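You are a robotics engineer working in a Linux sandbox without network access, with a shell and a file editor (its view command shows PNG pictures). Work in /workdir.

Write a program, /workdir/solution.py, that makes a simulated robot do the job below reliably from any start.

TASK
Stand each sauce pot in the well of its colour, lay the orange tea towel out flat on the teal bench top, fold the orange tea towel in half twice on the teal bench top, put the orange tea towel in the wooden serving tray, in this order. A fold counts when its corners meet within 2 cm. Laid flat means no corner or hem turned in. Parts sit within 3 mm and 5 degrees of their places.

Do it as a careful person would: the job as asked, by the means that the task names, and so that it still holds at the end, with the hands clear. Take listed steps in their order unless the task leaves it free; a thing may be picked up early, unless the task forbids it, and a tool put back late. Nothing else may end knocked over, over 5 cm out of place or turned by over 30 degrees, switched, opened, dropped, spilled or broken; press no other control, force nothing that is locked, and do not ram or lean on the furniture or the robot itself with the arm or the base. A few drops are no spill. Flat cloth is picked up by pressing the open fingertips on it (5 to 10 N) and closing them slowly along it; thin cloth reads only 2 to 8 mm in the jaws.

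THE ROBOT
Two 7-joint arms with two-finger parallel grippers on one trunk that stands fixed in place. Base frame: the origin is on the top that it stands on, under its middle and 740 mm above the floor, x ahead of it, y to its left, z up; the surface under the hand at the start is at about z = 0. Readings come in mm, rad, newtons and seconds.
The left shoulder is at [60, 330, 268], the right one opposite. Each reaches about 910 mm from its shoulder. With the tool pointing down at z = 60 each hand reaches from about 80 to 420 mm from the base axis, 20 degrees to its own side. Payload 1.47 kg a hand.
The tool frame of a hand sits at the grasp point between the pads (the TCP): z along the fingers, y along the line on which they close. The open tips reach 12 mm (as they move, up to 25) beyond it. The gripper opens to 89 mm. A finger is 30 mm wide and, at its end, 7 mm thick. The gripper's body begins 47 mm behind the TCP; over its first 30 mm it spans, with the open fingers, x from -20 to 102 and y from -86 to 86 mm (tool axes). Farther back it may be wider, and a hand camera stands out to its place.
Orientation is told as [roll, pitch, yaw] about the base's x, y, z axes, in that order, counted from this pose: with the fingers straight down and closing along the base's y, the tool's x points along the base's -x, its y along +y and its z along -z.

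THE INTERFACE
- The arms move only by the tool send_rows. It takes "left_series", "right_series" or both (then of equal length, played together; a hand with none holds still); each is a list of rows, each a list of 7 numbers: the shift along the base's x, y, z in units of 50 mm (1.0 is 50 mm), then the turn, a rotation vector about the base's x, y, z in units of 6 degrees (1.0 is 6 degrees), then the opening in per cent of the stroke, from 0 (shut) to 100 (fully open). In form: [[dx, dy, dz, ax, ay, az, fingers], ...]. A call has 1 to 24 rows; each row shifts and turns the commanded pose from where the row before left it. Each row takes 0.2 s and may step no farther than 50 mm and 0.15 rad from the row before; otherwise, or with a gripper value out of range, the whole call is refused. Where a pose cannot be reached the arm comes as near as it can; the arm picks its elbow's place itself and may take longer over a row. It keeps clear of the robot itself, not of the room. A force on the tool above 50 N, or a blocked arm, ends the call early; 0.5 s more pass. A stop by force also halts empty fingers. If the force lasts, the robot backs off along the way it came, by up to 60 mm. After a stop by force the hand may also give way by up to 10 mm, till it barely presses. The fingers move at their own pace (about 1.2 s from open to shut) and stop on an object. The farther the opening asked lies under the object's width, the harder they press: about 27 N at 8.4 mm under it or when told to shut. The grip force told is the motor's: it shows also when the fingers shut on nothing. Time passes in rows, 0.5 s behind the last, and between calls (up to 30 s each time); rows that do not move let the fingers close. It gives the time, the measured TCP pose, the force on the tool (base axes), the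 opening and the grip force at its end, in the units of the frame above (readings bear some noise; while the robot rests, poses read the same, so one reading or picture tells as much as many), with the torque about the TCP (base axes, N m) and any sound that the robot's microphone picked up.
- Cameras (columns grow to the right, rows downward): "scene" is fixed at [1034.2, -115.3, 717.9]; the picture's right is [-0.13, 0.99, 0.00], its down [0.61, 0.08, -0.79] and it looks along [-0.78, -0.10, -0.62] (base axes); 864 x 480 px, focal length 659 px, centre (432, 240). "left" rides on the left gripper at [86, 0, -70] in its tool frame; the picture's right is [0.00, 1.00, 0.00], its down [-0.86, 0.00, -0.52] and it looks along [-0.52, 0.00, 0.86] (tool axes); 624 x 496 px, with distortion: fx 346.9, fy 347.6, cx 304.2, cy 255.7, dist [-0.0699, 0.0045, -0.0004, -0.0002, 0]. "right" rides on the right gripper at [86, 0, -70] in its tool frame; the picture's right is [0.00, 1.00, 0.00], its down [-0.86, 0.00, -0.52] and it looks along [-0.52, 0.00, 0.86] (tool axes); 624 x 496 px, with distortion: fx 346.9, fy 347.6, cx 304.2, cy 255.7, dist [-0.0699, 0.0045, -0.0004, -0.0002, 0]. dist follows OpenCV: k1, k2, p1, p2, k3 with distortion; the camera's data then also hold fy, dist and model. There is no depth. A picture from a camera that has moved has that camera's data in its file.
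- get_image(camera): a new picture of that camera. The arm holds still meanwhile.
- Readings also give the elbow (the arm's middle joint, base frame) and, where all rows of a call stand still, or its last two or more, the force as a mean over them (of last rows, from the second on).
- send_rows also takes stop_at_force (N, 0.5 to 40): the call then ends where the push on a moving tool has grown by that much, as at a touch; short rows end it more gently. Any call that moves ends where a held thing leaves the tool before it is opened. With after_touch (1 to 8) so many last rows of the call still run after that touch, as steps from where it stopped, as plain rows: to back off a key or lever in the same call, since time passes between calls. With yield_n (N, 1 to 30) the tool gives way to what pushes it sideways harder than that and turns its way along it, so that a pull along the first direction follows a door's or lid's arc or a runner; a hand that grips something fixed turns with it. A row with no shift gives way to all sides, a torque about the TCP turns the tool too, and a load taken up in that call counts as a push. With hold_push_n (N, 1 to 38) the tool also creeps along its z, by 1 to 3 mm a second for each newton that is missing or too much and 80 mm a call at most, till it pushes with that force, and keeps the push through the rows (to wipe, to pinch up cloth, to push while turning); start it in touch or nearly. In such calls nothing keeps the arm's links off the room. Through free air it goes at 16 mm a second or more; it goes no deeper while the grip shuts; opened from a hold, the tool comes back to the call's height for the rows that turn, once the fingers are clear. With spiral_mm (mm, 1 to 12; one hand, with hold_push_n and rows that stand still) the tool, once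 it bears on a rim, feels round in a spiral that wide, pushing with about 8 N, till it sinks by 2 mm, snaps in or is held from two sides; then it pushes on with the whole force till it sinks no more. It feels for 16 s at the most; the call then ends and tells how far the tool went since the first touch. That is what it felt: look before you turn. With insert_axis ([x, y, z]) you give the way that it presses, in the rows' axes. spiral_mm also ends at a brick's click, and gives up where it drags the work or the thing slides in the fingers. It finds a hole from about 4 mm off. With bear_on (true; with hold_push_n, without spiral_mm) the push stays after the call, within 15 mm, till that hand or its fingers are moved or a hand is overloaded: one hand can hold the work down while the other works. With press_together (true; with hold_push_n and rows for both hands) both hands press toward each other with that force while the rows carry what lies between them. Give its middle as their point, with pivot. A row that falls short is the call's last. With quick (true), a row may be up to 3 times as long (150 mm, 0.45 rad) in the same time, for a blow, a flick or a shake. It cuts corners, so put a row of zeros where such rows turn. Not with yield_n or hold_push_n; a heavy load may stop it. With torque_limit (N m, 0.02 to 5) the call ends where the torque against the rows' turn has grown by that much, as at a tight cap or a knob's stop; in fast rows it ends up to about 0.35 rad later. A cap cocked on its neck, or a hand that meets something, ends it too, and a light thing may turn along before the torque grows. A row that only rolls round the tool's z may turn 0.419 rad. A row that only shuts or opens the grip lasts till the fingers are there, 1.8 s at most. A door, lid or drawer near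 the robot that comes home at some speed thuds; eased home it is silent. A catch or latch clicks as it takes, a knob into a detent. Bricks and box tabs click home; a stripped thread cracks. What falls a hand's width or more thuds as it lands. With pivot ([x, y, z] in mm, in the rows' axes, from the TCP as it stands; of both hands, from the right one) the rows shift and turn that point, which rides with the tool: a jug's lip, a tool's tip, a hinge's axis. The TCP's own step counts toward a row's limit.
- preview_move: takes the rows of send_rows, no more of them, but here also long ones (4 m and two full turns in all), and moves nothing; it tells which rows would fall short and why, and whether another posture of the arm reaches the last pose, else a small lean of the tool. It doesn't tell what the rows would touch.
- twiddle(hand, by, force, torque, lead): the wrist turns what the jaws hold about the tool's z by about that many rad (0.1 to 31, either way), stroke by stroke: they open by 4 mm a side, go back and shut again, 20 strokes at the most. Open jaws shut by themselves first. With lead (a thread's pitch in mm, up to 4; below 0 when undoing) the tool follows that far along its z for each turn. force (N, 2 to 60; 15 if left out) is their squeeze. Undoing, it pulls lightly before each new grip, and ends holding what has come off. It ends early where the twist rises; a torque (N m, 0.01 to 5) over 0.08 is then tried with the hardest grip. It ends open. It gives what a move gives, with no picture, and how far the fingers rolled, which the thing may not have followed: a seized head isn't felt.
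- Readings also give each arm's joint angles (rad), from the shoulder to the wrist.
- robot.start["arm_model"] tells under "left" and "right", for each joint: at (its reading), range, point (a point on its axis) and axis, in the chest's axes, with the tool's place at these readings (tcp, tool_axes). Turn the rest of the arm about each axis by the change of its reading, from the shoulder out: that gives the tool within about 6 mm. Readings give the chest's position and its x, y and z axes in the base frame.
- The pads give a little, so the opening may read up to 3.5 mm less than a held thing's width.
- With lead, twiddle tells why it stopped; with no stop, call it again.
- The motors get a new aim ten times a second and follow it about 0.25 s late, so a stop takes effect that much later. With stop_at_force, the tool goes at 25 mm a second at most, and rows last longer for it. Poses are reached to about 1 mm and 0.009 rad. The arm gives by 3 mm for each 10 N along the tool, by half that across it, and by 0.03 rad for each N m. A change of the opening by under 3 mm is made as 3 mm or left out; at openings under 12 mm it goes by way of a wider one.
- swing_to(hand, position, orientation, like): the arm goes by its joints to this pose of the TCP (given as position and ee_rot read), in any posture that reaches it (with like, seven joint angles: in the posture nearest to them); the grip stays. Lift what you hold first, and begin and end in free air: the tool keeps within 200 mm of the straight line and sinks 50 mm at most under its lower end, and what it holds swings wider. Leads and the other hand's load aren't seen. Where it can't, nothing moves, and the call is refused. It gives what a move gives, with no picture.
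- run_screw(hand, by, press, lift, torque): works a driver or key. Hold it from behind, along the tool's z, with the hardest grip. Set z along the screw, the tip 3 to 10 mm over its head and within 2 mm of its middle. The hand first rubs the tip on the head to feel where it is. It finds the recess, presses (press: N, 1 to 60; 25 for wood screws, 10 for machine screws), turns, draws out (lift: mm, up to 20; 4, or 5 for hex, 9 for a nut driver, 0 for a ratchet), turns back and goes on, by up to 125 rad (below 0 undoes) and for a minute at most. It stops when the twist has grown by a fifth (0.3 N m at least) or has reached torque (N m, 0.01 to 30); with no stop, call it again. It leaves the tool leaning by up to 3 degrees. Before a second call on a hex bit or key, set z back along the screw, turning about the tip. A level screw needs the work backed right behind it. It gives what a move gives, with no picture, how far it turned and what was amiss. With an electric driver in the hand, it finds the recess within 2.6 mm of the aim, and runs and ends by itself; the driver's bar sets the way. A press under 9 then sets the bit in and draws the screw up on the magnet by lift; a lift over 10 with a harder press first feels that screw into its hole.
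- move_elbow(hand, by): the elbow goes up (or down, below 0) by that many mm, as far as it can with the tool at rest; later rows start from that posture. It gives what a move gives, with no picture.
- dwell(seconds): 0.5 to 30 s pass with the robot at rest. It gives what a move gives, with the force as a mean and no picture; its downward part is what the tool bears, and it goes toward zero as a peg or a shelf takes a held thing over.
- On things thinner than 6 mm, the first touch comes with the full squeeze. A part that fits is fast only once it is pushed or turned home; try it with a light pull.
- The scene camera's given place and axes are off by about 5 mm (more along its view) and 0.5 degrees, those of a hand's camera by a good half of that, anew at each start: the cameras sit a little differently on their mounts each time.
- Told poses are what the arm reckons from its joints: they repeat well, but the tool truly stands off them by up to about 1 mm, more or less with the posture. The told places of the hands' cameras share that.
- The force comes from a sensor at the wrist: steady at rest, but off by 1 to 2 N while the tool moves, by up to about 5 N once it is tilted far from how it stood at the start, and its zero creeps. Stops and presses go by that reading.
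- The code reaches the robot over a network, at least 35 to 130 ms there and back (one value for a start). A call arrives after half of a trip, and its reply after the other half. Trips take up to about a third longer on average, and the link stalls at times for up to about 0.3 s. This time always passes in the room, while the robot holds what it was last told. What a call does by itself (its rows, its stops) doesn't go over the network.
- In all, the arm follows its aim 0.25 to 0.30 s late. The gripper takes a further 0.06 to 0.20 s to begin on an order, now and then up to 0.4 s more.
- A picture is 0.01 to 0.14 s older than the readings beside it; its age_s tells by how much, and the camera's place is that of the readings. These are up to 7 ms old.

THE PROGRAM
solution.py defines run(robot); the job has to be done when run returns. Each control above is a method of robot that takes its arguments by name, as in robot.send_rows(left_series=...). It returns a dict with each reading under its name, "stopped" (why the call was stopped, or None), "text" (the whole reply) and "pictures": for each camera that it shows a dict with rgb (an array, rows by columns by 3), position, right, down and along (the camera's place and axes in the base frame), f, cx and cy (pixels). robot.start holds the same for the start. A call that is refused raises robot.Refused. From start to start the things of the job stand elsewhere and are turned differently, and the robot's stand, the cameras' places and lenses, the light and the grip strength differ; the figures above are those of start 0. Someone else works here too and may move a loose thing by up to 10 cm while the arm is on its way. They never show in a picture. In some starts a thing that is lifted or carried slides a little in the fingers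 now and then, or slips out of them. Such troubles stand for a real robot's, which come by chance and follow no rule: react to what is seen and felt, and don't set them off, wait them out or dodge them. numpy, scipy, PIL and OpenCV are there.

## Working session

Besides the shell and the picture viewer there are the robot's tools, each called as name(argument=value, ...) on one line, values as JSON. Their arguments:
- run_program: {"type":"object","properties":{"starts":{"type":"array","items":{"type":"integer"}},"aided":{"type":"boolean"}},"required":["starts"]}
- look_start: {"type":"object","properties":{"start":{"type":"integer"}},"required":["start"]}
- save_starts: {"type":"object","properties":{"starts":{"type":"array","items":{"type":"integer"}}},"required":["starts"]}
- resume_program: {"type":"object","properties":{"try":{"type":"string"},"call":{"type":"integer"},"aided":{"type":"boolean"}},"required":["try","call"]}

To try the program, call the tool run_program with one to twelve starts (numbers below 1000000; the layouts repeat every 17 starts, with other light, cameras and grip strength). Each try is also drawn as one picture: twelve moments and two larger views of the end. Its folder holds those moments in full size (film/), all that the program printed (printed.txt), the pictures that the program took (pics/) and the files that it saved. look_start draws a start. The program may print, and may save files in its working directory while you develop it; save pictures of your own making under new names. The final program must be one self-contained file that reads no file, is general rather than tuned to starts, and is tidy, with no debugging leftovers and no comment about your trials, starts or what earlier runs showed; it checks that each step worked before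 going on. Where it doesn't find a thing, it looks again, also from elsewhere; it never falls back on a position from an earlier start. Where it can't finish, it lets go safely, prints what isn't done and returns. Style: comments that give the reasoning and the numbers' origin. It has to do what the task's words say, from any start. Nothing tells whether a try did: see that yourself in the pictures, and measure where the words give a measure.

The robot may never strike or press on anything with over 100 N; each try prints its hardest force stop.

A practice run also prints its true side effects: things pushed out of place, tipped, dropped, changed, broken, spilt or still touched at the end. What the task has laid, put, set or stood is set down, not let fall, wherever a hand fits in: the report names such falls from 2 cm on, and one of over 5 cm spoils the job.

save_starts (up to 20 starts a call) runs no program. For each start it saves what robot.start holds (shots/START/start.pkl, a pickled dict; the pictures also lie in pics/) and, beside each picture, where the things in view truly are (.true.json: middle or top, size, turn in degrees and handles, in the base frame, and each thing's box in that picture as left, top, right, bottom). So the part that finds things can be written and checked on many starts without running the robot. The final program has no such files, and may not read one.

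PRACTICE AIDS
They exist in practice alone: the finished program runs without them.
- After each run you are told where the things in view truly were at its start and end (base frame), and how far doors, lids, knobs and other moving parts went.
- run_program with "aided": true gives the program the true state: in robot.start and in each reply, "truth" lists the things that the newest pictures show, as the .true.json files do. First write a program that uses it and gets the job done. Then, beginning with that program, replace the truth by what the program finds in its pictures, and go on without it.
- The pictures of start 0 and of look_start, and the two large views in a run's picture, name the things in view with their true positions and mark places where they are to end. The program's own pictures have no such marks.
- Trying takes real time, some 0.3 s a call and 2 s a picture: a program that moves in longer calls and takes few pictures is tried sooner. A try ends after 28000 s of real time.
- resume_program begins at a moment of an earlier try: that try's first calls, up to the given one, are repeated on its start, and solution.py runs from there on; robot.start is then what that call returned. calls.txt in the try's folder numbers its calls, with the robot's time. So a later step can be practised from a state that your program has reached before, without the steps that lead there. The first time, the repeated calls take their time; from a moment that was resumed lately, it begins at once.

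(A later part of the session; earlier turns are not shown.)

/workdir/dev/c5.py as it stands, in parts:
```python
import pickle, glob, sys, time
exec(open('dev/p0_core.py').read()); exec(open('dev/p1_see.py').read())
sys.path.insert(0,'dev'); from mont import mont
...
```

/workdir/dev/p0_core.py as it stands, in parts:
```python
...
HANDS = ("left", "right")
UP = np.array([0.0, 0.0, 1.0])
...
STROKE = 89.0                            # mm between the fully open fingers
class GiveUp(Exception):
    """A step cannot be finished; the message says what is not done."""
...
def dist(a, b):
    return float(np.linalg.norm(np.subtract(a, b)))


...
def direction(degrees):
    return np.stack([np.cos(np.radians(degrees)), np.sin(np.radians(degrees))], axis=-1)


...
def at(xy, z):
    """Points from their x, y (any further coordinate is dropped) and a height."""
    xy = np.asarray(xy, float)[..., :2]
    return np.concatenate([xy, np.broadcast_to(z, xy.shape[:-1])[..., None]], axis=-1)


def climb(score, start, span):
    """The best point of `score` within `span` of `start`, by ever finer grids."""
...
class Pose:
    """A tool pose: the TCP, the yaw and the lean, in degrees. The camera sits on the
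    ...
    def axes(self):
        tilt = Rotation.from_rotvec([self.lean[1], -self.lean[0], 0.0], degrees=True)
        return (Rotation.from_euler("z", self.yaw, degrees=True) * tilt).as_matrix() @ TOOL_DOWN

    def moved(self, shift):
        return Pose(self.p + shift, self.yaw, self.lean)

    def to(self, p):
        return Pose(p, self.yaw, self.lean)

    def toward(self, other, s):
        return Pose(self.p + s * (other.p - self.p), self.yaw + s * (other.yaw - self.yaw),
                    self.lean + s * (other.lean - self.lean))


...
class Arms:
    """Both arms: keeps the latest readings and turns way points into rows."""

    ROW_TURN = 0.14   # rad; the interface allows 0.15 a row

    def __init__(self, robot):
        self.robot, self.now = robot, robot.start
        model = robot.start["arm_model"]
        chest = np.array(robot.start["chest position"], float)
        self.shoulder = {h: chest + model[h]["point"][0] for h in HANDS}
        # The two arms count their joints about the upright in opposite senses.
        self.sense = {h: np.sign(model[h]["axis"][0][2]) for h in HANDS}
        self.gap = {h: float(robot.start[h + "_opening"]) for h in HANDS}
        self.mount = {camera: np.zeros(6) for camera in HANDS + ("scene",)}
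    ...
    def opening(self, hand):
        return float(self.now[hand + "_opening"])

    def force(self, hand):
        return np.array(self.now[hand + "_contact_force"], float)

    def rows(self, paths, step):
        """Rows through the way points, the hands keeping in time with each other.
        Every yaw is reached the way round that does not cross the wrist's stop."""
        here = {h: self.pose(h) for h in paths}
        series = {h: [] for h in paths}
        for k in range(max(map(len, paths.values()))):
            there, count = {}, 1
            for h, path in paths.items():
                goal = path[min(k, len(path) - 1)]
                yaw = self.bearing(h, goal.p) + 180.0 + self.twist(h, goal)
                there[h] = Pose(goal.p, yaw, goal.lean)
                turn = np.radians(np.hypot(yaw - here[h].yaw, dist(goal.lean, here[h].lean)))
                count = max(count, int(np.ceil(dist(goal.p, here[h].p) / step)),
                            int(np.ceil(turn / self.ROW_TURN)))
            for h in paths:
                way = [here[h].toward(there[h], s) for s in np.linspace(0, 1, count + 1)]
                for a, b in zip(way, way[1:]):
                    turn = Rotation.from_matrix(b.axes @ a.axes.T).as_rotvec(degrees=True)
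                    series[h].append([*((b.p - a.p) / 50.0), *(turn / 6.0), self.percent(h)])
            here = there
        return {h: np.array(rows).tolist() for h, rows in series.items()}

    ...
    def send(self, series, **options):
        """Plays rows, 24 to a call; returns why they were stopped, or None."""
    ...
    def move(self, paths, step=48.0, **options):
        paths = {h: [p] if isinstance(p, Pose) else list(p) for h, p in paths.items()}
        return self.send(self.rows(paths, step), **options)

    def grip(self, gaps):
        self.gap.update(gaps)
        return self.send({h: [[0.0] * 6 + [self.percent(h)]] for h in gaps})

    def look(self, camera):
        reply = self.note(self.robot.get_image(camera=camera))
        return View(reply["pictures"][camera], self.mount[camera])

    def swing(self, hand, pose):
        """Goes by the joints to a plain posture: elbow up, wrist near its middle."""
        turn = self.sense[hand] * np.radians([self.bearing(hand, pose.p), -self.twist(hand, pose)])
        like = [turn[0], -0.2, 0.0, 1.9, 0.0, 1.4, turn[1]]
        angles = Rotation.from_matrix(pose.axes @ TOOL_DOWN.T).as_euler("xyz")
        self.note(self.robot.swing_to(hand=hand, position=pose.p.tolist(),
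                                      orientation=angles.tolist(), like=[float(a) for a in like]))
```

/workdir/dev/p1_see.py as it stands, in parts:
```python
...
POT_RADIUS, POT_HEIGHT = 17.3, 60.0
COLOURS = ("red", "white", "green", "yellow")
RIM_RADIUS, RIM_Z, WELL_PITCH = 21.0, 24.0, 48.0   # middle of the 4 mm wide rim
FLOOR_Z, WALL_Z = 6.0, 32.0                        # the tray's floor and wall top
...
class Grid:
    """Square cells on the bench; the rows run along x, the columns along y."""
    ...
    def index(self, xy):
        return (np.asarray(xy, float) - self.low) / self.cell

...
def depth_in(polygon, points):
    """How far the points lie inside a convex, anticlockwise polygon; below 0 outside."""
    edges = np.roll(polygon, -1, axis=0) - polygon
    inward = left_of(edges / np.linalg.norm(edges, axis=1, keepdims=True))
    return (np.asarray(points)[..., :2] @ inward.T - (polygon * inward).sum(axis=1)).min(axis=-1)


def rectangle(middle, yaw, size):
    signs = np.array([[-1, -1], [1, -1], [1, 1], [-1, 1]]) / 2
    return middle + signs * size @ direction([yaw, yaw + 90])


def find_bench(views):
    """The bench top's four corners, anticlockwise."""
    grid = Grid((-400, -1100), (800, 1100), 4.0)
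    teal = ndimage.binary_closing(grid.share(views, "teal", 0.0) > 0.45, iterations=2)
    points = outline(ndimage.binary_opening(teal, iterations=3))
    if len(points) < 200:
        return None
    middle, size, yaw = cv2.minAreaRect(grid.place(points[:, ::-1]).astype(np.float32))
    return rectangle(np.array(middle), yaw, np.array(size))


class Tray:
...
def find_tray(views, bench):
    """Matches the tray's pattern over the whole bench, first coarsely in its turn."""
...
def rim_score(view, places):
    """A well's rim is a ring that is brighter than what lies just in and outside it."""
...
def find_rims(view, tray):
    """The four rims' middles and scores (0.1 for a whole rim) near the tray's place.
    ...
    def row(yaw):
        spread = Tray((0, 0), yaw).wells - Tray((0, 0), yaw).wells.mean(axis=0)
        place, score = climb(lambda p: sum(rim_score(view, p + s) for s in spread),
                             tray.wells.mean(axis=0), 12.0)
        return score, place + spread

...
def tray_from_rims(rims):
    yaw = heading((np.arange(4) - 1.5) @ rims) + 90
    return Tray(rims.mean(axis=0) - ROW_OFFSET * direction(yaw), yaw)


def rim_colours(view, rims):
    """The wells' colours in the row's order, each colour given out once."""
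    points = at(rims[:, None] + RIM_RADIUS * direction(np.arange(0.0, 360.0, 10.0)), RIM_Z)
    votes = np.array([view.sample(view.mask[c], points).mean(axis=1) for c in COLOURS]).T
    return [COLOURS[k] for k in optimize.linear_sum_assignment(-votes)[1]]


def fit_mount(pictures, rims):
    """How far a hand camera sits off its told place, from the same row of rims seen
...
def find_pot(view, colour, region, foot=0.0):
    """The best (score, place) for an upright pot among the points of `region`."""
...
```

View /workdir/v/a.png

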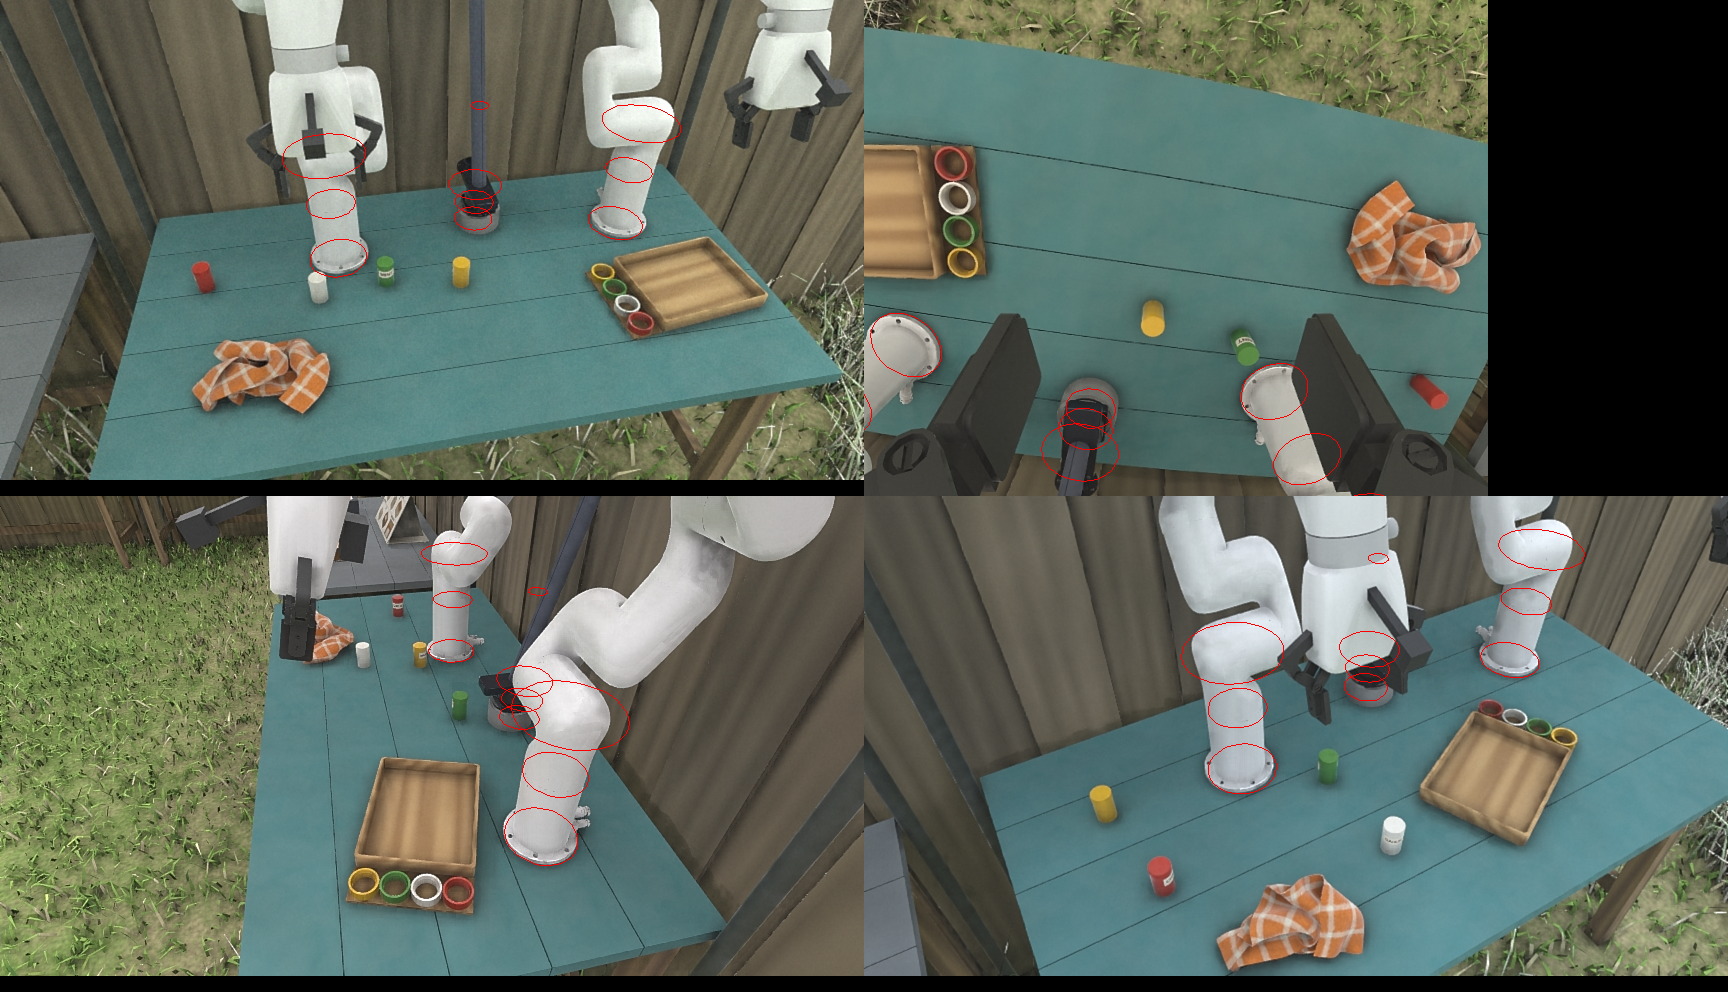

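```bash
cd /workdir; python3 - <<'EOF'
s=open('dev/p0_core.py').read()
s=s.replace('''    ROW_TURN = 0.14   # rad; the interface allows 0.15 a row

''','')
s=s.replace('''    def rows(self, paths, step):
        """Rows through the way points, the hands keeping in time with each other.
        Every yaw is reached the way round that does not cross the wrist's stop."""''','''    def rows(self, paths, step, row_turn=0.14):
        """Rows through the way points, the hands keeping in time with each other; the
        interface allows 50 mm and 0.15 rad a row. Every yaw is reached the way round
        that does not cross the wrist's stop."""
        paths = {h: [p] if isinstance(p, Pose) else list(p) for h, p in paths.items()}''')
s=s.replace("turn / self.ROW_TURN","turn / row_turn")
s=s.replace('''        paths = {h: [p] if isinstance(p, Pose) else list(p) for h, p in paths.items()}
        return self.send(self.rows(paths, step), **options)
''','''        return self.send(self.rows(paths, step), **options)

    def reaches(self, paths):
        """Asks the robot whether it could follow these way points from where it is."""
        series = self.rows(paths, step=400.0, row_turn=1.5)
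        try:
            reply = self.robot.preview_move(**{h + "_series": r for h, r in series.items()})
        except self.robot.Refused:
            return False
        return "short" not in reply["text"]

    def off(self, hand, goal):
        """How far the hand is from a pose, in mm; a degree counts as a millimetre."""
        here = self.pose(hand)
        turn = Rotation.from_matrix(goal.axes @ here.axes.T).magnitude()
        return dist(here.p, goal.p) + float(np.degrees(turn))

    def settle(self, hand, goal):
        """A move ends up to 1 mm off its aim; a short step takes most of that out."""
        for _ in range(2):
            if self.off(hand, goal) > 0.6:
                self.move({hand: goal})
''')
open('dev/p0_core.py','w').write(s)
s=open('dev/p1_see.py').read()
s=s.replace('''    """The bench top's four corners, anticlockwise."""''','''    """The outline, anticlockwise, of as much of the bench top as the views show."""''')
s=s.replace('''    middle, size, yaw = cv2.minAreaRect(grid.place(points[:, ::-1]).astype(np.float32))
    return rectangle(np.array(middle), yaw, np.array(size))''','''    hull = cv2.convexHull(grid.place(points[:, ::-1]).astype(np.float32))
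    return cv2.approxPolyDP(hull, 4.0, True)[:, 0].astype(float)''')
open('dev/p1_see.py','w').write(s)
EOF
cat > dev/p2_room.py <<'EOF'


# ------------------------------------------------- keeping clear of the room

def tip_length(gap):
    """How far the fingertips reach beyond the TCP. The fingers swing on 55 mm links:
    12 mm when open and at most 25, as the interface says."""
    return np.sqrt(55.0 ** 2 - (35.5 - (STROKE - gap) / 2) ** 2) - 30.0


def hand_points(gap):
    """Points on the outside of the hand, in its tool frame."""
    tip, half = tip_length(gap), gap / 2
    blocks = [((-15, 0, 15), (half, half + 8), (tip, tip - 20)),       # pads
              ((-15, 15), (half + 20,), (tip - 42,)),                  # finger roots
              ((-20, 20), (half + 42,), (-47, -77)),                   # knuckles
              ((70, 86, 102), (0, 20), (-47, -90)),                    # camera
              ((-38, 38), (0, 55), (-80, -150)),                       # body
              ((-70,), (20,), (-85, -130)),                            # box on its back
              ((-45, 45), (25,), (-200, -260)), ((0,), (50,), (-200, -260))]   # wrist
    points = np.array([p for block in blocks for p in itertools.product(*block)], float)
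    return np.r_[points, points * [1, -1, 1]]


class Room(Arms):
    """The arms together with what is known of the bench and the things on it."""

    def __init__(self, robot):
        super().__init__(robot)
        self.bench, self.tray, self.heap = None, None, None
        self.pots = {}   # colour: (place, height of its foot)

    def posts(self, without=None):
        """Upright cylinders to keep off, as rows of x, y, radius, bottom, top."""
        posts = [(0, 0, 52, 0, 60), (20, 0, 40, 55, 112), (-70, 0, 40, 55, 112),
                 (-15, 0, 28, 0, 900)]                        # the mast between the arms
        for x, y, _ in self.shoulder.values():
            posts += [(x, y, 64, 0, 14), (x, y, 48, 0, 200), (x, y, 78, 190, 330)]
        posts += [(*place, POT_RADIUS, 0, foot + POT_HEIGHT)
                  for colour, (place, foot) in self.pots.items() if colour != without]
        return np.array(posts + ([self.heap] if self.heap else []), float)

    def room_at(self, points, without=None):
        """The least distance from the points to the posts and the tray."""
        posts, z = self.posts(without), points[:, 2:]
        aside = np.linalg.norm(points[:, None, :2] - posts[:, :2], axis=2) - posts[:, 2]
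        room = np.max([aside, z - posts[:, 4], posts[:, 3] - z], axis=0).min()
        if self.tray is not None:
            room = min(room, np.maximum(-depth_in(self.tray.footprint, points), z[:, 0] - WALL_Z).min())
        return float(room)

    def clearance(self, pose, gap, without=None):
        return self.room_at(pose.p + hand_points(gap) @ pose.axes.T, without)

    def stretch(self, hand, pose):
        """From the shoulder to the wrist joint, which lies 247 mm behind the TCP and
        76 mm to the side (arm_model). The arm spans about 100 to 645 mm."""
        along = pose.axes[:, 2]
        to_flange = pose.p - 247.0 * along - self.shoulder[hand]
        ahead = float(to_flange @ along)
        return float(np.hypot(ahead, np.linalg.norm(to_flange - ahead * along) - 76.0))

    def in_reach(self, hand, pose):
        return 125 < self.stretch(hand, pose) < 628 and abs(self.twist(hand, pose)) < 155

    def route(self, hand, start, goal, z=0.0):
        """Way points on an arc round the hand's own shoulder, at the height z or more:
        a straight line might pass too near the arm's foot (nearer than 190 mm)."""
        ends = [np.array([dist(p.p[:2], self.shoulder[hand][:2]), self.bearing(hand, p.p),
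                          self.twist(hand, p), max(p.p[2], z), *p.lean]) for p in (start, goal)]
        legs = max(1, int(np.ceil(abs(ends[1][1] - ends[0][1]) / 28.0)))
        way = []
        for k in range(legs + 1):
            radius, bearing, twist, height, *lean = ends[0] + (ends[1] - ends[0]) * k / legs
            radius = max(radius, 190.0) if 0 < k < legs else radius
            place = self.shoulder[hand][:2] + radius * direction(bearing)
            way.append(Pose(at(place, height), bearing + 180 + twist, lean))
        return way[start.p[2] >= z - 3:] + [goal] * bool(goal.p[2] < z)

    def along(self, hand, start, way):
        """Poses every 30 mm or 15 degrees along the way points."""
        poses = []
        for a, b in zip([start] + way, way):
            a, b = (Pose(p.p, self.bearing(hand, p.p) + 180 + self.twist(hand, p), p.lean) for p in (a, b))
            count = int(max(dist(a.p, b.p) / 30, abs(a.yaw - b.yaw) / 15)) + 2
            poses += [a.toward(b, s) for s in np.linspace(0, 1, count)[1:]]
        return poses

    def clear_route(self, hand, start, goal, gap, load=None, without=None):
        """The lowest route on which the hand, and the tool-frame points of its `load`,
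        keep 12 mm off everything, or as much as they have at its ends; else None."""
        points = hand_points(gap) if load is None else np.r_[hand_points(gap), load]

        def room(pose):
            return self.room_at(pose.p + points @ pose.axes.T, without)

        need = min(12.0, room(start) - 1, room(goal) - 1)
        for z in (0.0, 115.0, 150.0, 190.0, 260.0):
            way = self.route(hand, start, goal, z)
            if all(room(p) > need for p in self.along(hand, start, way)):
                return way
        return None

    def travel(self, hand, goal, step=48.0, load=None, without=None):
        """Takes the hand to the goal if there is a way; tells whether it got there."""
        if self.off(hand, goal) < 2:
            return True
        way = self.clear_route(hand, self.pose(hand), goal, self.gap[hand], load, without)
        if way is None or not self.reaches({hand: way}):
            return False
        return not self.move({hand: way}, step) and self.off(hand, goal) < 8

    def rest_pose(self, hand):
        """High up on the hand's own side, out of the other hand's way and view."""
        bearing = 48.0 * np.sign(self.shoulder[hand][1])
        return Pose(at(self.shoulder[hand][:2] + 400 * direction(bearing), 380), bearing + 180)

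    def park(self, hand):
        goal = self.rest_pose(hand)
        if self.off(hand, goal) > 15 and not self.travel(hand, goal):
            here = self.pose(hand)
            self.move({hand: here.moved(-80 * here.axes[:, 2])})
            self.swing(hand, goal)

    def viewpoint(self, hand, target, distance, twist, lean=0.0):
        """A pose whose camera has the target at that distance, 18 degrees off the
        fingers' direction: in the upper part of the picture, clear of the fingers."""
        pose = Pose(np.zeros(3), self.bearing(hand, target) + 180 + twist, (lean, 0))
        sight = np.array([86.0, 0, -70]) + distance * np.array([-0.31, 0, 0.95])
        return pose.to(target - pose.axes @ sight)

    def look_at(self, hand, target, distance, twists=(0, 50, -50, 100, -100), **route):
        """A picture of the target from the first viewpoint that the hand can take."""
        for lean, twist in itertools.product((0, 20, -20, -40), twists):
            pose = self.viewpoint(hand, target, distance, twist, lean)
            if (self.in_reach(hand, pose) and self.clearance(pose, self.gap[hand]) > 10
                    and self.travel(hand, pose, **route)):
                return self.look(hand)
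        return None

    def nearer_hand(self, place):
        return min(HANDS, key=lambda h: dist(place[:2], self.shoulder[h][:2]))


def other(hand):
    return HANDS[1 - HANDS.index(hand)]
EOF
cat > dev/p3_pots.py <<'EOF'


# ------------------------------------------------------------------ the pots

POT_GAP, RELEASE_GAP = 56.0, 45.0   # 10 mm a side to take a pot, 5 mm to let it go
GRASP_Z = 46.0                      # the pads' middle over the pot's foot: above the tray's wall
SURE = 0.8                          # pots score 0.85 or more, other patches 0.72 or less


def pot_pose(place, foot, yaw, lean):
    """The hand round a pot; the pads' middle lies 10 mm beyond the TCP. The hand leans
    only about the line on which it closes, so the pads stay upright."""
    pose = Pose(np.zeros(3), yaw, (lean, 0))
    return pose.to(at(place, foot + GRASP_Z) - 10 * pose.axes[:, 2])


def pot_points(lean):
    """The foot of a held pot, in the tool frame."""
    pose = pot_pose(np.zeros(2), 0.0, 0.0, lean)
    return (at(POT_RADIUS * direction(np.arange(0.0, 360.0, 45.0)), 0.0) - pose.p) @ pose.axes


class PotJob(Room):
    """Surveys the bench and stands the pots in their wells."""

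    def __init__(self, robot):
        super().__init__(robot)
        self.well_colours, self.calibrated = None, set()

    def overviews(self, back=False):
        """Pictures of the whole bench from 500 mm up, each hand sweeping its half;
        with `back`, from other places, which show what lies behind the arms' feet."""
        stations = ([(400, 50, 175, 14), (400, 330, 180, 14), (330, 570, 195, 14)] if not back else
                    [(260, 70, 150, 0), (470, 200, 180, -10), (140, 640, 235, 0)])
        views = []
        for pair in zip(stations, stations[::-1]):
            goals = {h: Pose((x, side * y, 430), side * yaw, (lean, 0))
                     for h, side, (x, y, yaw, lean) in zip(HANDS, (1, -1), pair)}
            self.move({h: self.route(h, self.pose(h), goals[h]) for h in HANDS})
            views += [self.look(h) for h in HANDS]
        return views

    def survey(self):
        # The arms may start with the wrist near its stop, so they first swing to a plain
        # posture, the one farther out first so that the other finds room.
        for hand in sorted(HANDS, key=lambda h: -self.pose(h).p[1] * self.shoulder[h][1]):
            self.swing(hand, Pose((400, self.shoulder[hand][1], 430), 180, (14, 0)))
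        views = []
        for back in (False, True):
            views += self.overviews(back)
            self.bench = find_bench(views)
            self.tray = None if self.bench is None else find_tray(views, self.bench)
            if self.tray is not None:
                self.note_heap(views)
                self.note_pots(views, COLOURS)
                if len(self.pots) == len(COLOURS):
                    return
        if self.tray is None:
            raise GiveUp("the tray was not found")

    def note_heap(self, views):
        self.heap = None

    def bench_places(self, step):
        places = Grid(self.bench.min(axis=0), self.bench.max(axis=0), step).xy.reshape(-1, 2)
        return places[(depth_in(self.bench, places) > 0) & (depth_in(self.tray.footprint, places) < -8)]

    def note_pots(self, views, colours):
        region = self.bench_places(4.0)
        for colour in colours:
            self.pots.pop(colour, None)
            found = [f for f in (find_pot(v, colour, region) for v in views) if f[0] > SURE]
            if found:
                best = max(found, key=lambda f: f[0])[1]
                self.pots[colour] = np.median([p for _, p in found if dist(p, best) < 20], axis=0), 0.0

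    def measure_wells(self, hand):
        """Finds the wells to about half a millimetre. The first time, three pictures with
        the hand turned three ways also tell how this hand's camera is mounted."""
        self.park(other(hand))
        self.gap[hand] = STROKE
        pictures, rims = [], []
        sides = [(-80, -55, -110), (0, 25, -25), (80, 55, 110)]
        if self.twist(hand, self.pose(hand)) > 0:
            sides.reverse()
        for twists in sides if hand not in self.calibrated else [(0, 50, -50, 100, -100)]:
            view = self.look_at(hand, at(self.tray.wells.mean(axis=0), RIM_Z), 235, twists)
            if view is None:
                continue
            places, scores = find_rims(view, self.tray)
            LOG("rims", hand, places, scores)
            if scores.min() > 0.05:
                pictures.append(view.picture)
                rims.append(places)
                self.well_colours = rim_colours(view, places)
        if len(rims) > 1:
            self.mount[hand], self.tray, misfit = fit_mount(pictures, rims)
            LOG("mount", hand, self.mount[hand], misfit, self.tray.wells, self.well_colours)
            self.calibrated.add(hand)
        elif rims:
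            self.tray = tray_from_rims(rims[0])
        return bool(rims)

    def holds(self, hand, colour, place, foot, lean, gap):
        """The best ways, with their costs, to have the hand round the pot at this place."""
        options = []
        for twist in np.arange(-150.0, 151.0, 10.0):
            pose = pot_pose(place, foot, self.bearing(hand, place) + 180 + twist, lean)
            above = self.approach(pose)
            if self.in_reach(hand, pose) and self.in_reach(hand, above):
                room = min(self.clearance(p, gap, colour) for p in (pose, pose.toward(above, 0.5), above))
                if room > 3:
                    options.append((abs(twist) / 60 + 25 / min(room, 25), pose))
        return sorted(options, key=lambda o: o[0])[:8:3]

    @staticmethod
    def approach(pose):
        return pose.moved(-75 * pose.axes[:, 2])

    def plan(self, colour, place, foot, hands):
        """Finds a hand and its poses to take the pot from where it stands to the place."""
        plans = []
        for hand, lean in itertools.product(hands, (0, 15, -15, 30, -30, 42, -42)):
            takes = self.holds(hand, colour, *self.pots[colour], lean, POT_GAP)
            sets = self.holds(hand, colour, place, foot, lean, RELEASE_GAP) if takes else []
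            plans += [(a + b + abs(lean) / 8 + max(self.stretch(hand, p) for p in (take, put)) / 300,
                       hand, take, put) for a, take in takes for b, put in sets]
        tried = dict.fromkeys(HANDS, 0)
        for _, hand, take, put in sorted(plans, key=lambda p: p[0]):
            up, over = take.moved(25 * UP), put.moved(30 * UP)
            way = self.clear_route(hand, self.pose(hand), self.approach(take), POT_GAP)
            carry = way and self.clear_route(hand, up, over, 35, pot_points(take.lean[0]), colour)
            if carry and tried[hand] < 8:
                tried[hand] += 1
                self.park(other(hand))
                if self.reaches({hand: way + [take, up] + carry + [put, self.approach(put)]}):
                    return hand, take, put
        return None

    def relay_plan(self, colour, well):
        """Where no one grip serves both ends, the pot first goes to a free spot from which
        the hand nearer the well can take it with any lean."""
        last = self.nearer_hand(well)
        start = self.pots[colour][0]
        spots = [p for p in self.bench_places(30.0)
                 if 270 < dist(p, self.shoulder[last][:2]) < 540 and dist(p, start) > 60 and p[0] > 170
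                 and depth_in(self.bench, p) > 70 and self.room_at(at(p, 10)[None], colour) > 55]
        for spot in sorted(spots, key=lambda p: dist(p, start) + 0.5 * dist(p, well))[:40:8]:
            plan = self.plan(colour, spot, 0.0, HANDS)
            if plan:
                return plan, spot
        return None, None

    def take_pot(self, colour, hand, take):
        """Looks once more from just above, since the pot may have been moved, and grips it."""
        self.gap[hand] = POT_GAP
        if not self.travel(hand, self.approach(take)):
            return False
        old, foot = self.pots[colour]
        view = self.look(hand)
        score, place = find_pot(view, colour, Grid(old - 130, old + 130, 2.0).xy.reshape(-1, 2), foot)
        LOG("take", colour, hand, score, place, old)
        if score < SURE - 0.15 or (score < SURE and dist(place, old) > 15):
            del self.pots[colour]
            return False
        self.pots[colour] = place, foot
        if dist(place, old) > 15:
            return False
        take = pot_pose(place, foot, take.yaw, take.lean[0])
        if self.move({hand: [take.moved(-45 * take.axes[:, 2]), take]}, 25.0):
            self.move({hand: self.approach(take)})
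            return False
        self.settle(hand, take)
        self.grip({hand: 0.0})
        LOG("gripped", self.opening(hand), self.pose(hand).p - take.p)
        if not self.has_pot(hand):
            self.grip({hand: POT_GAP})
            self.move({hand: self.approach(take)})
            del self.pots[colour]
            return False
        self.look(hand)
        self.move({hand: take.moved(25 * UP)}, 25.0)
        return True

    def has_pot(self, hand):
        return 29 < self.opening(hand) < 38

    def lower(self, hand, goal):
        """Sets the held pot down by touch; tells how far above the goal it came to rest."""
        self.move({hand: goal.moved(-4 * UP)}, 5.0, stop_at_force=4.0)
        LOG("lowered", self.pose(hand).p - goal.p, self.force(hand), self.now["stopped"])
        return self.pose(hand).p[2] - goal.p[2]

    def let_go(self, hand):
        self.grip({hand: RELEASE_GAP})
        self.move({hand: self.approach(self.pose(hand))}, 30.0)

    def move_pot(self, colour, plan, place, into_well):
        hand, take, put = plan
        if not self.take_pot(colour, hand, take):
            return
        carry = dict(step=35.0, load=pot_points(take.lean[0]), without=colour)
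        del self.pots[colour]
        if into_well:
            hover = put.moved(80 * UP + at(36 * direction(put.yaw), 0))
            if take.lean[0] != 0 or not self.travel(hand, hover, **carry):
                self.travel(hand, put.moved(70 * UP), **carry)
            view = self.look(hand)
            rim, score = climb(lambda p: rim_score(view, p), place, 8.0)
            LOG("rim", colour, rim - place, score, self.opening(hand))
            if score > 0.05:
                place = rim
            put = pot_pose(place, FLOOR_Z, put.yaw, take.lean[0])
            self.move({hand: [put.moved(70 * UP), put.moved(24 * UP)]}, 25.0)
            self.settle(hand, put.moved(24 * UP))
            LOG("over", self.pose(hand).p - put.p, self.pose(hand).lean, TRUE(self, colour), place)
        else:
            self.travel(hand, put.moved(12 * UP), **carry)
        high = self.lower(hand, put)
        self.let_go(hand)
        self.pots[colour] = place, FLOOR_Z * into_well

    def stand_pots(self):
        self.measure_wells(self.nearer_hand(self.tray.wells.mean(axis=0)))
        for _ in range(20):
            todo = [c for c in COLOURS if c not in self.pots or self.pots[c][1] == 0]
            if not todo:
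                return
            if any(c not in self.pots for c in todo):
                self.note_pots(self.overviews(), todo)
                continue
            wells = dict(zip(self.well_colours, self.tray.wells))
            # The well nearest to an arm's foot needs a leaning hand, so it is filled
            # while its neighbours are empty.
            colour = min(todo, key=lambda c: dist(wells[c], self.shoulder[self.nearer_hand(wells[c])][:2]))
            plan = self.plan(colour, wells[colour], FLOOR_Z, HANDS)
            LOG("plan", colour, plan and (plan[0], plan[1].p, plan[1].yaw, plan[1].lean, plan[2].yaw), self.now["time"])
            if plan and plan[0] not in self.calibrated:
                self.measure_wells(plan[0])
                self.calibrated.add(plan[0])
            elif plan:
                self.move_pot(colour, plan, wells[colour], True)
            else:
                plan, spot = self.relay_plan(colour, wells[colour])
                LOG("relay", colour, plan and (plan[0], plan[1].p, plan[1].yaw, plan[1].lean, plan[2].yaw), spot)
                if plan is None:
                    raise GiveUp("no way to reach the %s pot" % colour)
                self.move_pot(colour, plan, spot, False)
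EOF
cat > dev/dbg.py <<'EOF'


import time as _time, pickle as _pickle
_T0 = _time.time()
np.set_printoptions(precision=2, suppress=True, linewidth=200)
def _f(x):
    if isinstance(x, (float, np.floating)): return '%.3g' % x if abs(x) < 100 else '%.0f' % x
    if isinstance(x, np.ndarray): return str(np.round(x.astype(float), 1 if x.size and np.abs(x).max() > 1 else 3).tolist()).replace(' ', '')
    if isinstance(x, (tuple, list)): return '(' + ' '.join(map(_f, x)) + ')'
    return str(x)
def LOG(*a):
    with open('log.txt', 'a') as f: print(*map(_f, a), file=f)
def show(a, tag=''):
    l = a.now
    LOG(tag, 't=%.1f' % l['time'], *[f"{h[0]}: {l[h+'_position']} yaw{a.pose(h).yaw:.0f} lean{np.round(a.pose(h).lean).tolist()} F{l[h+'_contact_force']} o{l[h+'_opening']} g{l[h+'_gripper_force']}" for h in HANDS], l['stopped'], 'wall %.0f' % (_time.time()-_T0))
def truth(a, name):
    r = [x for x in a.now.get('truth') or [] if name in x['name']]
    return r[0] if r else None
def TRUE(a, name):
    t = truth(a, {'red': 'chilli', 'white': 'garlic', 'green': 'mint', 'yellow': 'mango'}.get(name, name))
    return t and {k: v for k, v in t.items() if k in ('centre', 'tilt', 'own_corners', 'lies_open', 'top_z')}
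EOF
cat > dev/e3.py <<'EOF'
def run(robot):
    j = PotJob(robot)
    j.survey(); LOG('survey', j.bench, j.tray.middle, j.tray.yaw, j.pots)
    j.stand_pots()
    for h in HANDS: j.park(h)
    show(j, 'end')
EOF
cat dev/p0_core.py dev/p1_see.py dev/p2_room.py dev/p3_pots.py dev/dbg.py dev/e3.py > solution.py; python3 -c "import solution"
```

```text
(no output)
```

run_program(starts=[0,2,5,11,13,15], aided=true)

```text
start 0: the program crashed; ended at 6 s after 2 calls; force stops 0; side effects: none; picture: runs/005_start0/film.png
truly, at the start (base frame, mm): wooden serving tray middle [315.0, 2.0, 16.0], turned 147.0 degrees; chilli sauce pot middle [140.0, -229.0, 30.0], turned 8.0 degrees; garlic sauce pot middle [127.0, -590.0, 30.0], turned -80.0 degrees; mint sauce pot middle [235.0, -384.0, 30.0], turned 55.0 degrees; mango sauce pot middle [4.0, -208.0, 30.0], turned 60.0 degrees; orange tea towel middle [434.0, -449.0, 29.0], its own corners [[491.0, -539.0, 7.0], [401.0, -488.0, 1.0], [467.0, -402.0, 1.0], [462.0, -511.0, 45.0]], 15% lying open; teal bench top top [200.0, -100.0, 0.0], turned 90.0 degrees; serving tray top [332.0, 28.0, 6.0], turned 147.0 degrees
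truly, at the end (base frame, mm): wooden serving tray middle [315.0, 2.0, 16.0], turned 147.0 degrees; chilli sauce pot middle [140.0, -229.0, 30.0], turned 8.0 degrees; garlic sauce pot middle [127.0, -590.0, 30.0], turned -80.0 degrees; mint sauce pot middle [235.0, -384.0, 30.0], turned 55.0 degrees; mango sauce pot middle [4.0, -208.0, 30.0], turned 60.0 degrees; orange tea towel middle [434.0, -449.0, 29.0], its own corners [[491.0, -539.0, 7.0], [401.0, -488.0, 1.0], [467.0, -402.0, 1.0], [462.0, -511.0, 45.0]], 15% lying open; teal bench top top [200.0, -100.0, 0.0], turned 90.0 degrees; serving tray top [332.0, 28.0, 6.0], turned 147.0 degrees
Traceback (most recent call last):
  File "solution.py", line 898, in run
    j.survey(); LOG('survey', j.bench, j.tray.middle, j.tray.yaw, j.pots)
    ~~~~~~~~^^
  File "solution.py", line 676, in survey
    views += self.overviews(back)
             ~~~~~~~~~~~~~~^^^^^^
  File "solution.py", line 665, in overviews
    self.move({h: self.route(h, self.pose(h), goals[h]) for h in HANDS})
                  ~~~~~~~~~~^^^^^^^^^^^^^^^^^^^^^^^^^^^
  File "solution.py", line 558, in route
    return way[start.p[2] >= z - 3:] + [goal] * bool(goal.p[2] < z)
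           ~~~^^^^^^^^^^^^^^^^^^^^^^
TypeError: slice indices must be integers or None or have an __index__ method

start 2: the program crashed; ended at 7 s after 2 calls; force stops 0; side effects: none; picture: runs/005_start2/film.png
truly, at the start (base frame, mm): wooden serving tray middle [335.0, 169.0, 16.0], turned -131.0 degrees; chilli sauce pot middle [10.0, -235.0, 30.0], turned -164.0 degrees; garlic sauce pot middle [175.0, -246.0, 30.0], turned 37.0 degrees; mint sauce pot middle [38.0, -81.0, 30.0], turned -168.0 degrees; mango sauce pot middle [275.0, -89.0, 30.0], turned 121.0 degrees; orange tea towel middle [449.0, -344.0, 28.0], its own corners [[487.0, -450.0, 6.0], [397.0, -357.0, 1.0], [527.0, -293.0, 8.0], [471.0, -416.0, 34.0]], 17% lying open; teal bench top top [200.0, 0.0, 0.0], turned 90.0 degrees; serving tray top [311.0, 189.0, 6.0], turned -131.0 degrees
truly, at the end (base frame, mm): wooden serving tray middle [335.0, 169.0, 16.0], turned -131.0 degrees; chilli sauce pot middle [10.0, -235.0, 30.0], turned -164.0 degrees; garlic sauce pot middle [175.0, -246.0, 30.0], turned 37.0 degrees; mint sauce pot middle [38.0, -81.0, 30.0], turned -168.0 degrees; mango sauce pot middle [275.0, -89.0, 30.0], turned 121.0 degrees; orange tea towel middle [449.0, -344.0, 28.0], its own corners [[487.0, -450.0, 6.0], [397.0, -357.0, 1.0], [527.0, -293.0, 8.0], [471.0, -416.0, 34.0]], 17% lying open; teal bench top top [200.0, 0.0, 0.0], turned 90.0 degrees; serving tray top [311.0, 189.0, 6.0], turned -131.0 degrees
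Traceback (most recent call last):
  File "solution.py", line 898, in run
    j.survey(); LOG('survey', j.bench, j.tray.middle, j.tray.yaw, j.pots)
    ~~~~~~~~^^
  File "solution.py", line 676, in survey
    views += self.overviews(back)
             ~~~~~~~~~~~~~~^^^^^^
  File "solution.py", line 665, in overviews
    self.move({h: self.route(h, self.pose(h), goals[h]) for h in HANDS})
                  ~~~~~~~~~~^^^^^^^^^^^^^^^^^^^^^^^^^^^
  File "solution.py", line 558, in route
    return way[start.p[2] >= z - 3:] + [goal] * bool(goal.p[2] < z)
           ~~~^^^^^^^^^^^^^^^^^^^^^^
TypeError: slice indices must be integers or None or have an __index__ method

start 5: the program crashed; ended at 8 s after 2 calls; force stops 0; side effects: none; picture: runs/005_start5/film.png
truly, at the start (base frame, mm): wooden serving tray middle [296.0, 358.0, 16.0], turned 176.0 degrees; chilli sauce pot middle [202.0, -255.0, 30.0], turned 144.0 degrees; garlic sauce pot middle [148.0, -28.0, 30.0], turned -109.0 degrees; mint sauce pot middle [46.0, -230.0, 30.0], turned -71.0 degrees; mango sauce pot middle [179.0, 141.0, 30.0], turned 63.0 degrees; orange tea towel middle [385.0, -144.0, 23.0], its own corners [[450.0, -245.0, 23.0], [361.0, -162.0, 1.0], [464.0, -102.0, 23.0], [346.0, -229.0, 13.0]], 26% lying open; serving tray top [298.0, 389.0, 6.0], turned 176.0 degrees
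truly, at the end (base frame, mm): wooden serving tray middle [296.0, 358.0, 16.0], turned 176.0 degrees; chilli sauce pot middle [202.0, -255.0, 30.0], turned 144.0 degrees; garlic sauce pot middle [148.0, -28.0, 30.0], turned -109.0 degrees; mint sauce pot middle [46.0, -230.0, 30.0], turned -71.0 degrees; mango sauce pot middle [179.0, 141.0, 30.0], turned 63.0 degrees; orange tea towel middle [385.0, -144.0, 23.0], its own corners [[450.0, -245.0, 23.0], [361.0, -162.0, 1.0], [464.0, -102.0, 23.0], [346.0, -229.0, 13.0]], 26% lying open; teal bench top top [150.0, 150.0, 0.0], turned 90.0 degrees; serving tray top [298.0, 389.0, 6.0], turned 176.0 degrees
Traceback (most recent call last):
  File "solution.py", line 898, in run
    j.survey(); LOG('survey', j.bench, j.tray.middle, j.tray.yaw, j.pots)
    ~~~~~~~~^^
  File "solution.py", line 676, in survey
    views += self.overviews(back)
             ~~~~~~~~~~~~~~^^^^^^
  File "solution.py", line 665, in overviews
    self.move({h: self.route(h, self.pose(h), goals[h]) for h in HANDS})
                  ~~~~~~~~~~^^^^^^^^^^^^^^^^^^^^^^^^^^^
  File "solution.py", line 558, in route
    return way[start.p[2] >= z - 3:] + [goal] * bool(goal.p[2] < z)
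           ~~~^^^^^^^^^^^^^^^^^^^^^^
TypeError: slice indices must be integers or None or have an __index__ method

start 11: the program crashed; ended at 7 s after 2 calls; force stops 0; side effects: none; picture: runs/005_start11/film.png
truly, at the start (base frame, mm): wooden serving tray middle [256.0, 500.0, 16.0], turned 86.0 degrees; chilli sauce pot middle [216.0, -24.0, 30.0], turned -127.0 degrees; garlic sauce pot middle [143.0, -2.0, 30.0], turned -38.0 degrees; mint sauce pot middle [141.0, 155.0, 30.0], turned -158.0 degrees; mango sauce pot middle [257.0, 293.0, 30.0], turned 77.0 degrees; orange tea towel middle [380.0, -130.0, 28.0], its own corners [[404.0, -228.0, 6.0], [342.0, -149.0, 1.0], [441.0, -108.0, 12.0], [377.0, -206.0, 42.0]], 17% lying open; teal bench top top [200.0, 150.0, 0.0], turned 90.0 degrees; serving tray top [286.0, 497.0, 6.0], turned 86.0 degrees
truly, at the end (base frame, mm): wooden serving tray middle [256.0, 500.0, 16.0], turned 86.0 degrees; chilli sauce pot middle [216.0, -24.0, 30.0], turned -127.0 degrees; garlic sauce pot middle [143.0, -2.0, 30.0], turned -38.0 degrees; mint sauce pot middle [141.0, 155.0, 30.0], turned -158.0 degrees; mango sauce pot middle [257.0, 293.0, 30.0], turned 77.0 degrees; orange tea towel middle [380.0, -130.0, 28.0], its own corners [[404.0, -228.0, 6.0], [342.0, -149.0, 1.0], [441.0, -108.0, 12.0], [377.0, -206.0, 42.0]], 17% lying open; teal bench top top [200.0, 150.0, 0.0], turned 90.0 degrees; serving tray top [286.0, 497.0, 6.0], turned 86.0 degrees
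Traceback (most recent call last):
  File "solution.py", line 898, in run
    j.survey(); LOG('survey', j.bench, j.tray.middle, j.tray.yaw, j.pots)
    ~~~~~~~~^^
  File "solution.py", line 676, in survey
    views += self.overviews(back)
             ~~~~~~~~~~~~~~^^^^^^
  File "solution.py", line 665, in overviews
    self.move({h: self.route(h, self.pose(h), goals[h]) for h in HANDS})
                  ~~~~~~~~~~^^^^^^^^^^^^^^^^^^^^^^^^^^^
  File "solution.py", line 558, in route
    return way[start.p[2] >= z - 3:] + [goal] * bool(goal.p[2] < z)
           ~~~^^^^^^^^^^^^^^^^^^^^^^
TypeError: slice indices must be integers or None or have an __index__ method

start 13: the program crashed; ended at 6 s after 2 calls; force stops 0; side effects: none; picture: runs/005_start13/film.png
truly, at the start (base frame, mm): wooden serving tray middle [167.0, 76.0, 16.0], turned 179.0 degrees; chilli sauce pot middle [100.0, -636.0, 30.0], turned -94.0 degrees; garlic sauce pot middle [234.0, -717.0, 30.0], turned 145.0 degrees; mint sauce pot middle [179.0, -446.0, 30.0], turned -157.0 degrees; mango sauce pot middle [172.0, -303.0, 30.0], turned 83.0 degrees; orange tea towel middle [373.0, -614.0, 25.0], its own corners [[446.0, -718.0, 19.0], [351.0, -634.0, 1.0], [419.0, -594.0, 19.0], [328.0, -699.0, 1.0]], 23% lying open; teal bench top top [150.0, -250.0, 0.0], turned 90.0 degrees; serving tray top [167.0, 107.0, 6.0], turned 179.0 degrees
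truly, at the end (base frame, mm): wooden serving tray middle [167.0, 76.0, 16.0], turned 179.0 degrees; chilli sauce pot middle [100.0, -636.0, 30.0], turned -94.0 degrees; garlic sauce pot middle [234.0, -717.0, 30.0], turned 145.0 degrees; mint sauce pot middle [179.0, -446.0, 30.0], turned -157.0 degrees; mango sauce pot middle [172.0, -303.0, 30.0], turned 83.0 degrees; orange tea towel middle [373.0, -614.0, 25.0], its own corners [[446.0, -718.0, 19.0], [351.0, -634.0, 1.0], [419.0, -594.0, 19.0], [328.0, -699.0, 1.0]], 23% lying open; teal bench top top [150.0, -250.0, 0.0], turned 90.0 degrees; serving tray top [167.0, 107.0, 6.0], turned 179.0 degrees
Traceback (most recent call last):
  File "solution.py", line 898, in run
    j.survey(); LOG('survey', j.bench, j.tray.middle, j.tray.yaw, j.pots)
    ~~~~~~~~^^
  File "solution.py", line 676, in survey
    views += self.overviews(back)
             ~~~~~~~~~~~~~~^^^^^^
  File "solution.py", line 665, in overviews
    self.move({h: self.route(h, self.pose(h), goals[h]) for h in HANDS})
                  ~~~~~~~~~~^^^^^^^^^^^^^^^^^^^^^^^^^^^
  File "solution.py", line 558, in route
    return way[start.p[2] >= z - 3:] + [goal] * bool(goal.p[2] < z)
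           ~~~^^^^^^^^^^^^^^^^^^^^^^
TypeError: slice indices must be integers or None or have an __index__ method

start 15: the program crashed; ended at 7 s after 2 calls; force stops 0; side effects: none; picture: runs/005_start15/film.png
truly, at the start (base frame, mm): wooden serving tray middle [286.0, 318.0, 16.0], turned 18.0 degrees; chilli sauce pot middle [232.0, -383.0, 30.0], turned -61.0 degrees; garlic sauce pot middle [272.0, -183.0, 30.0], turned 45.0 degrees; mint sauce pot middle [64.0, -213.0, 30.0], turned -126.0 degrees; mango sauce pot middle [322.0, -10.0, 30.0], turned -19.0 degrees; orange tea towel middle [385.0, -353.0, 28.0], its own corners [[431.0, -444.0, 4.0], [357.0, -383.0, 1.0], [444.0, -304.0, 1.0], [397.0, -433.0, 42.0]], 17% lying open; teal bench top top [200.0, 0.0, 0.0], turned 90.0 degrees; serving tray top [296.0, 288.0, 6.0], turned 18.0 degrees
truly, at the end (base frame, mm): wooden serving tray middle [286.0, 318.0, 16.0], turned 18.0 degrees; chilli sauce pot middle [232.0, -383.0, 30.0], turned -61.0 degrees; garlic sauce pot middle [272.0, -183.0, 30.0], turned 45.0 degrees; mint sauce pot middle [64.0, -213.0, 30.0], turned -126.0 degrees; mango sauce pot middle [322.0, -10.0, 30.0], turned -19.0 degrees; orange tea towel middle [385.0, -353.0, 28.0], its own corners [[431.0, -444.0, 4.0], [357.0, -383.0, 1.0], [444.0, -304.0, 1.0], [397.0, -433.0, 42.0]], 17% lying open; teal bench top top [200.0, 0.0, 0.0], turned 90.0 degrees; serving tray top [296.0, 288.0, 6.0], turned 18.0 degrees
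Traceback (most recent call last):
  File "solution.py", line 898, in run
    j.survey(); LOG('survey', j.bench, j.tray.middle, j.tray.yaw, j.pots)
    ~~~~~~~~^^
  File "solution.py", line 676, in survey
    views += self.overviews(back)
             ~~~~~~~~~~~~~~^^^^^^
  File "solution.py", line 665, in overviews
    self.move({h: self.route(h, self.pose(h), goals[h]) for h in HANDS})
                  ~~~~~~~~~~^^^^^^^^^^^^^^^^^^^^^^^^^^^
  File "solution.py", line 558, in route
    return way[start.p[2] >= z - 3:] + [goal] * bool(goal.p[2] < z)
           ~~~^^^^^^^^^^^^^^^^^^^^^^
TypeError: slice indices must be integers or None or have an __index__ method
```

```bash
cd /workdir; for s in 0 2 5 11 13 15; do echo == $s; grep -v -E "^(rims|survey)" runs/005_start$s/log.txt | cut -c1-170; done
```

```text
== 0
== 2
== 5
== 11
== 13
== 15grep: runs/005_start0/log.txt: No such file or directory
grep: runs/005_start2/log.txt: No such file or directory
grep: runs/005_start5/log.txt: No such file or directory
grep: runs/005_start11/log.txt: No such file or directory
grep: runs/005_start13/log.txt: No such file or directory
grep: runs/005_start15/log.txt: No such file or directory
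```

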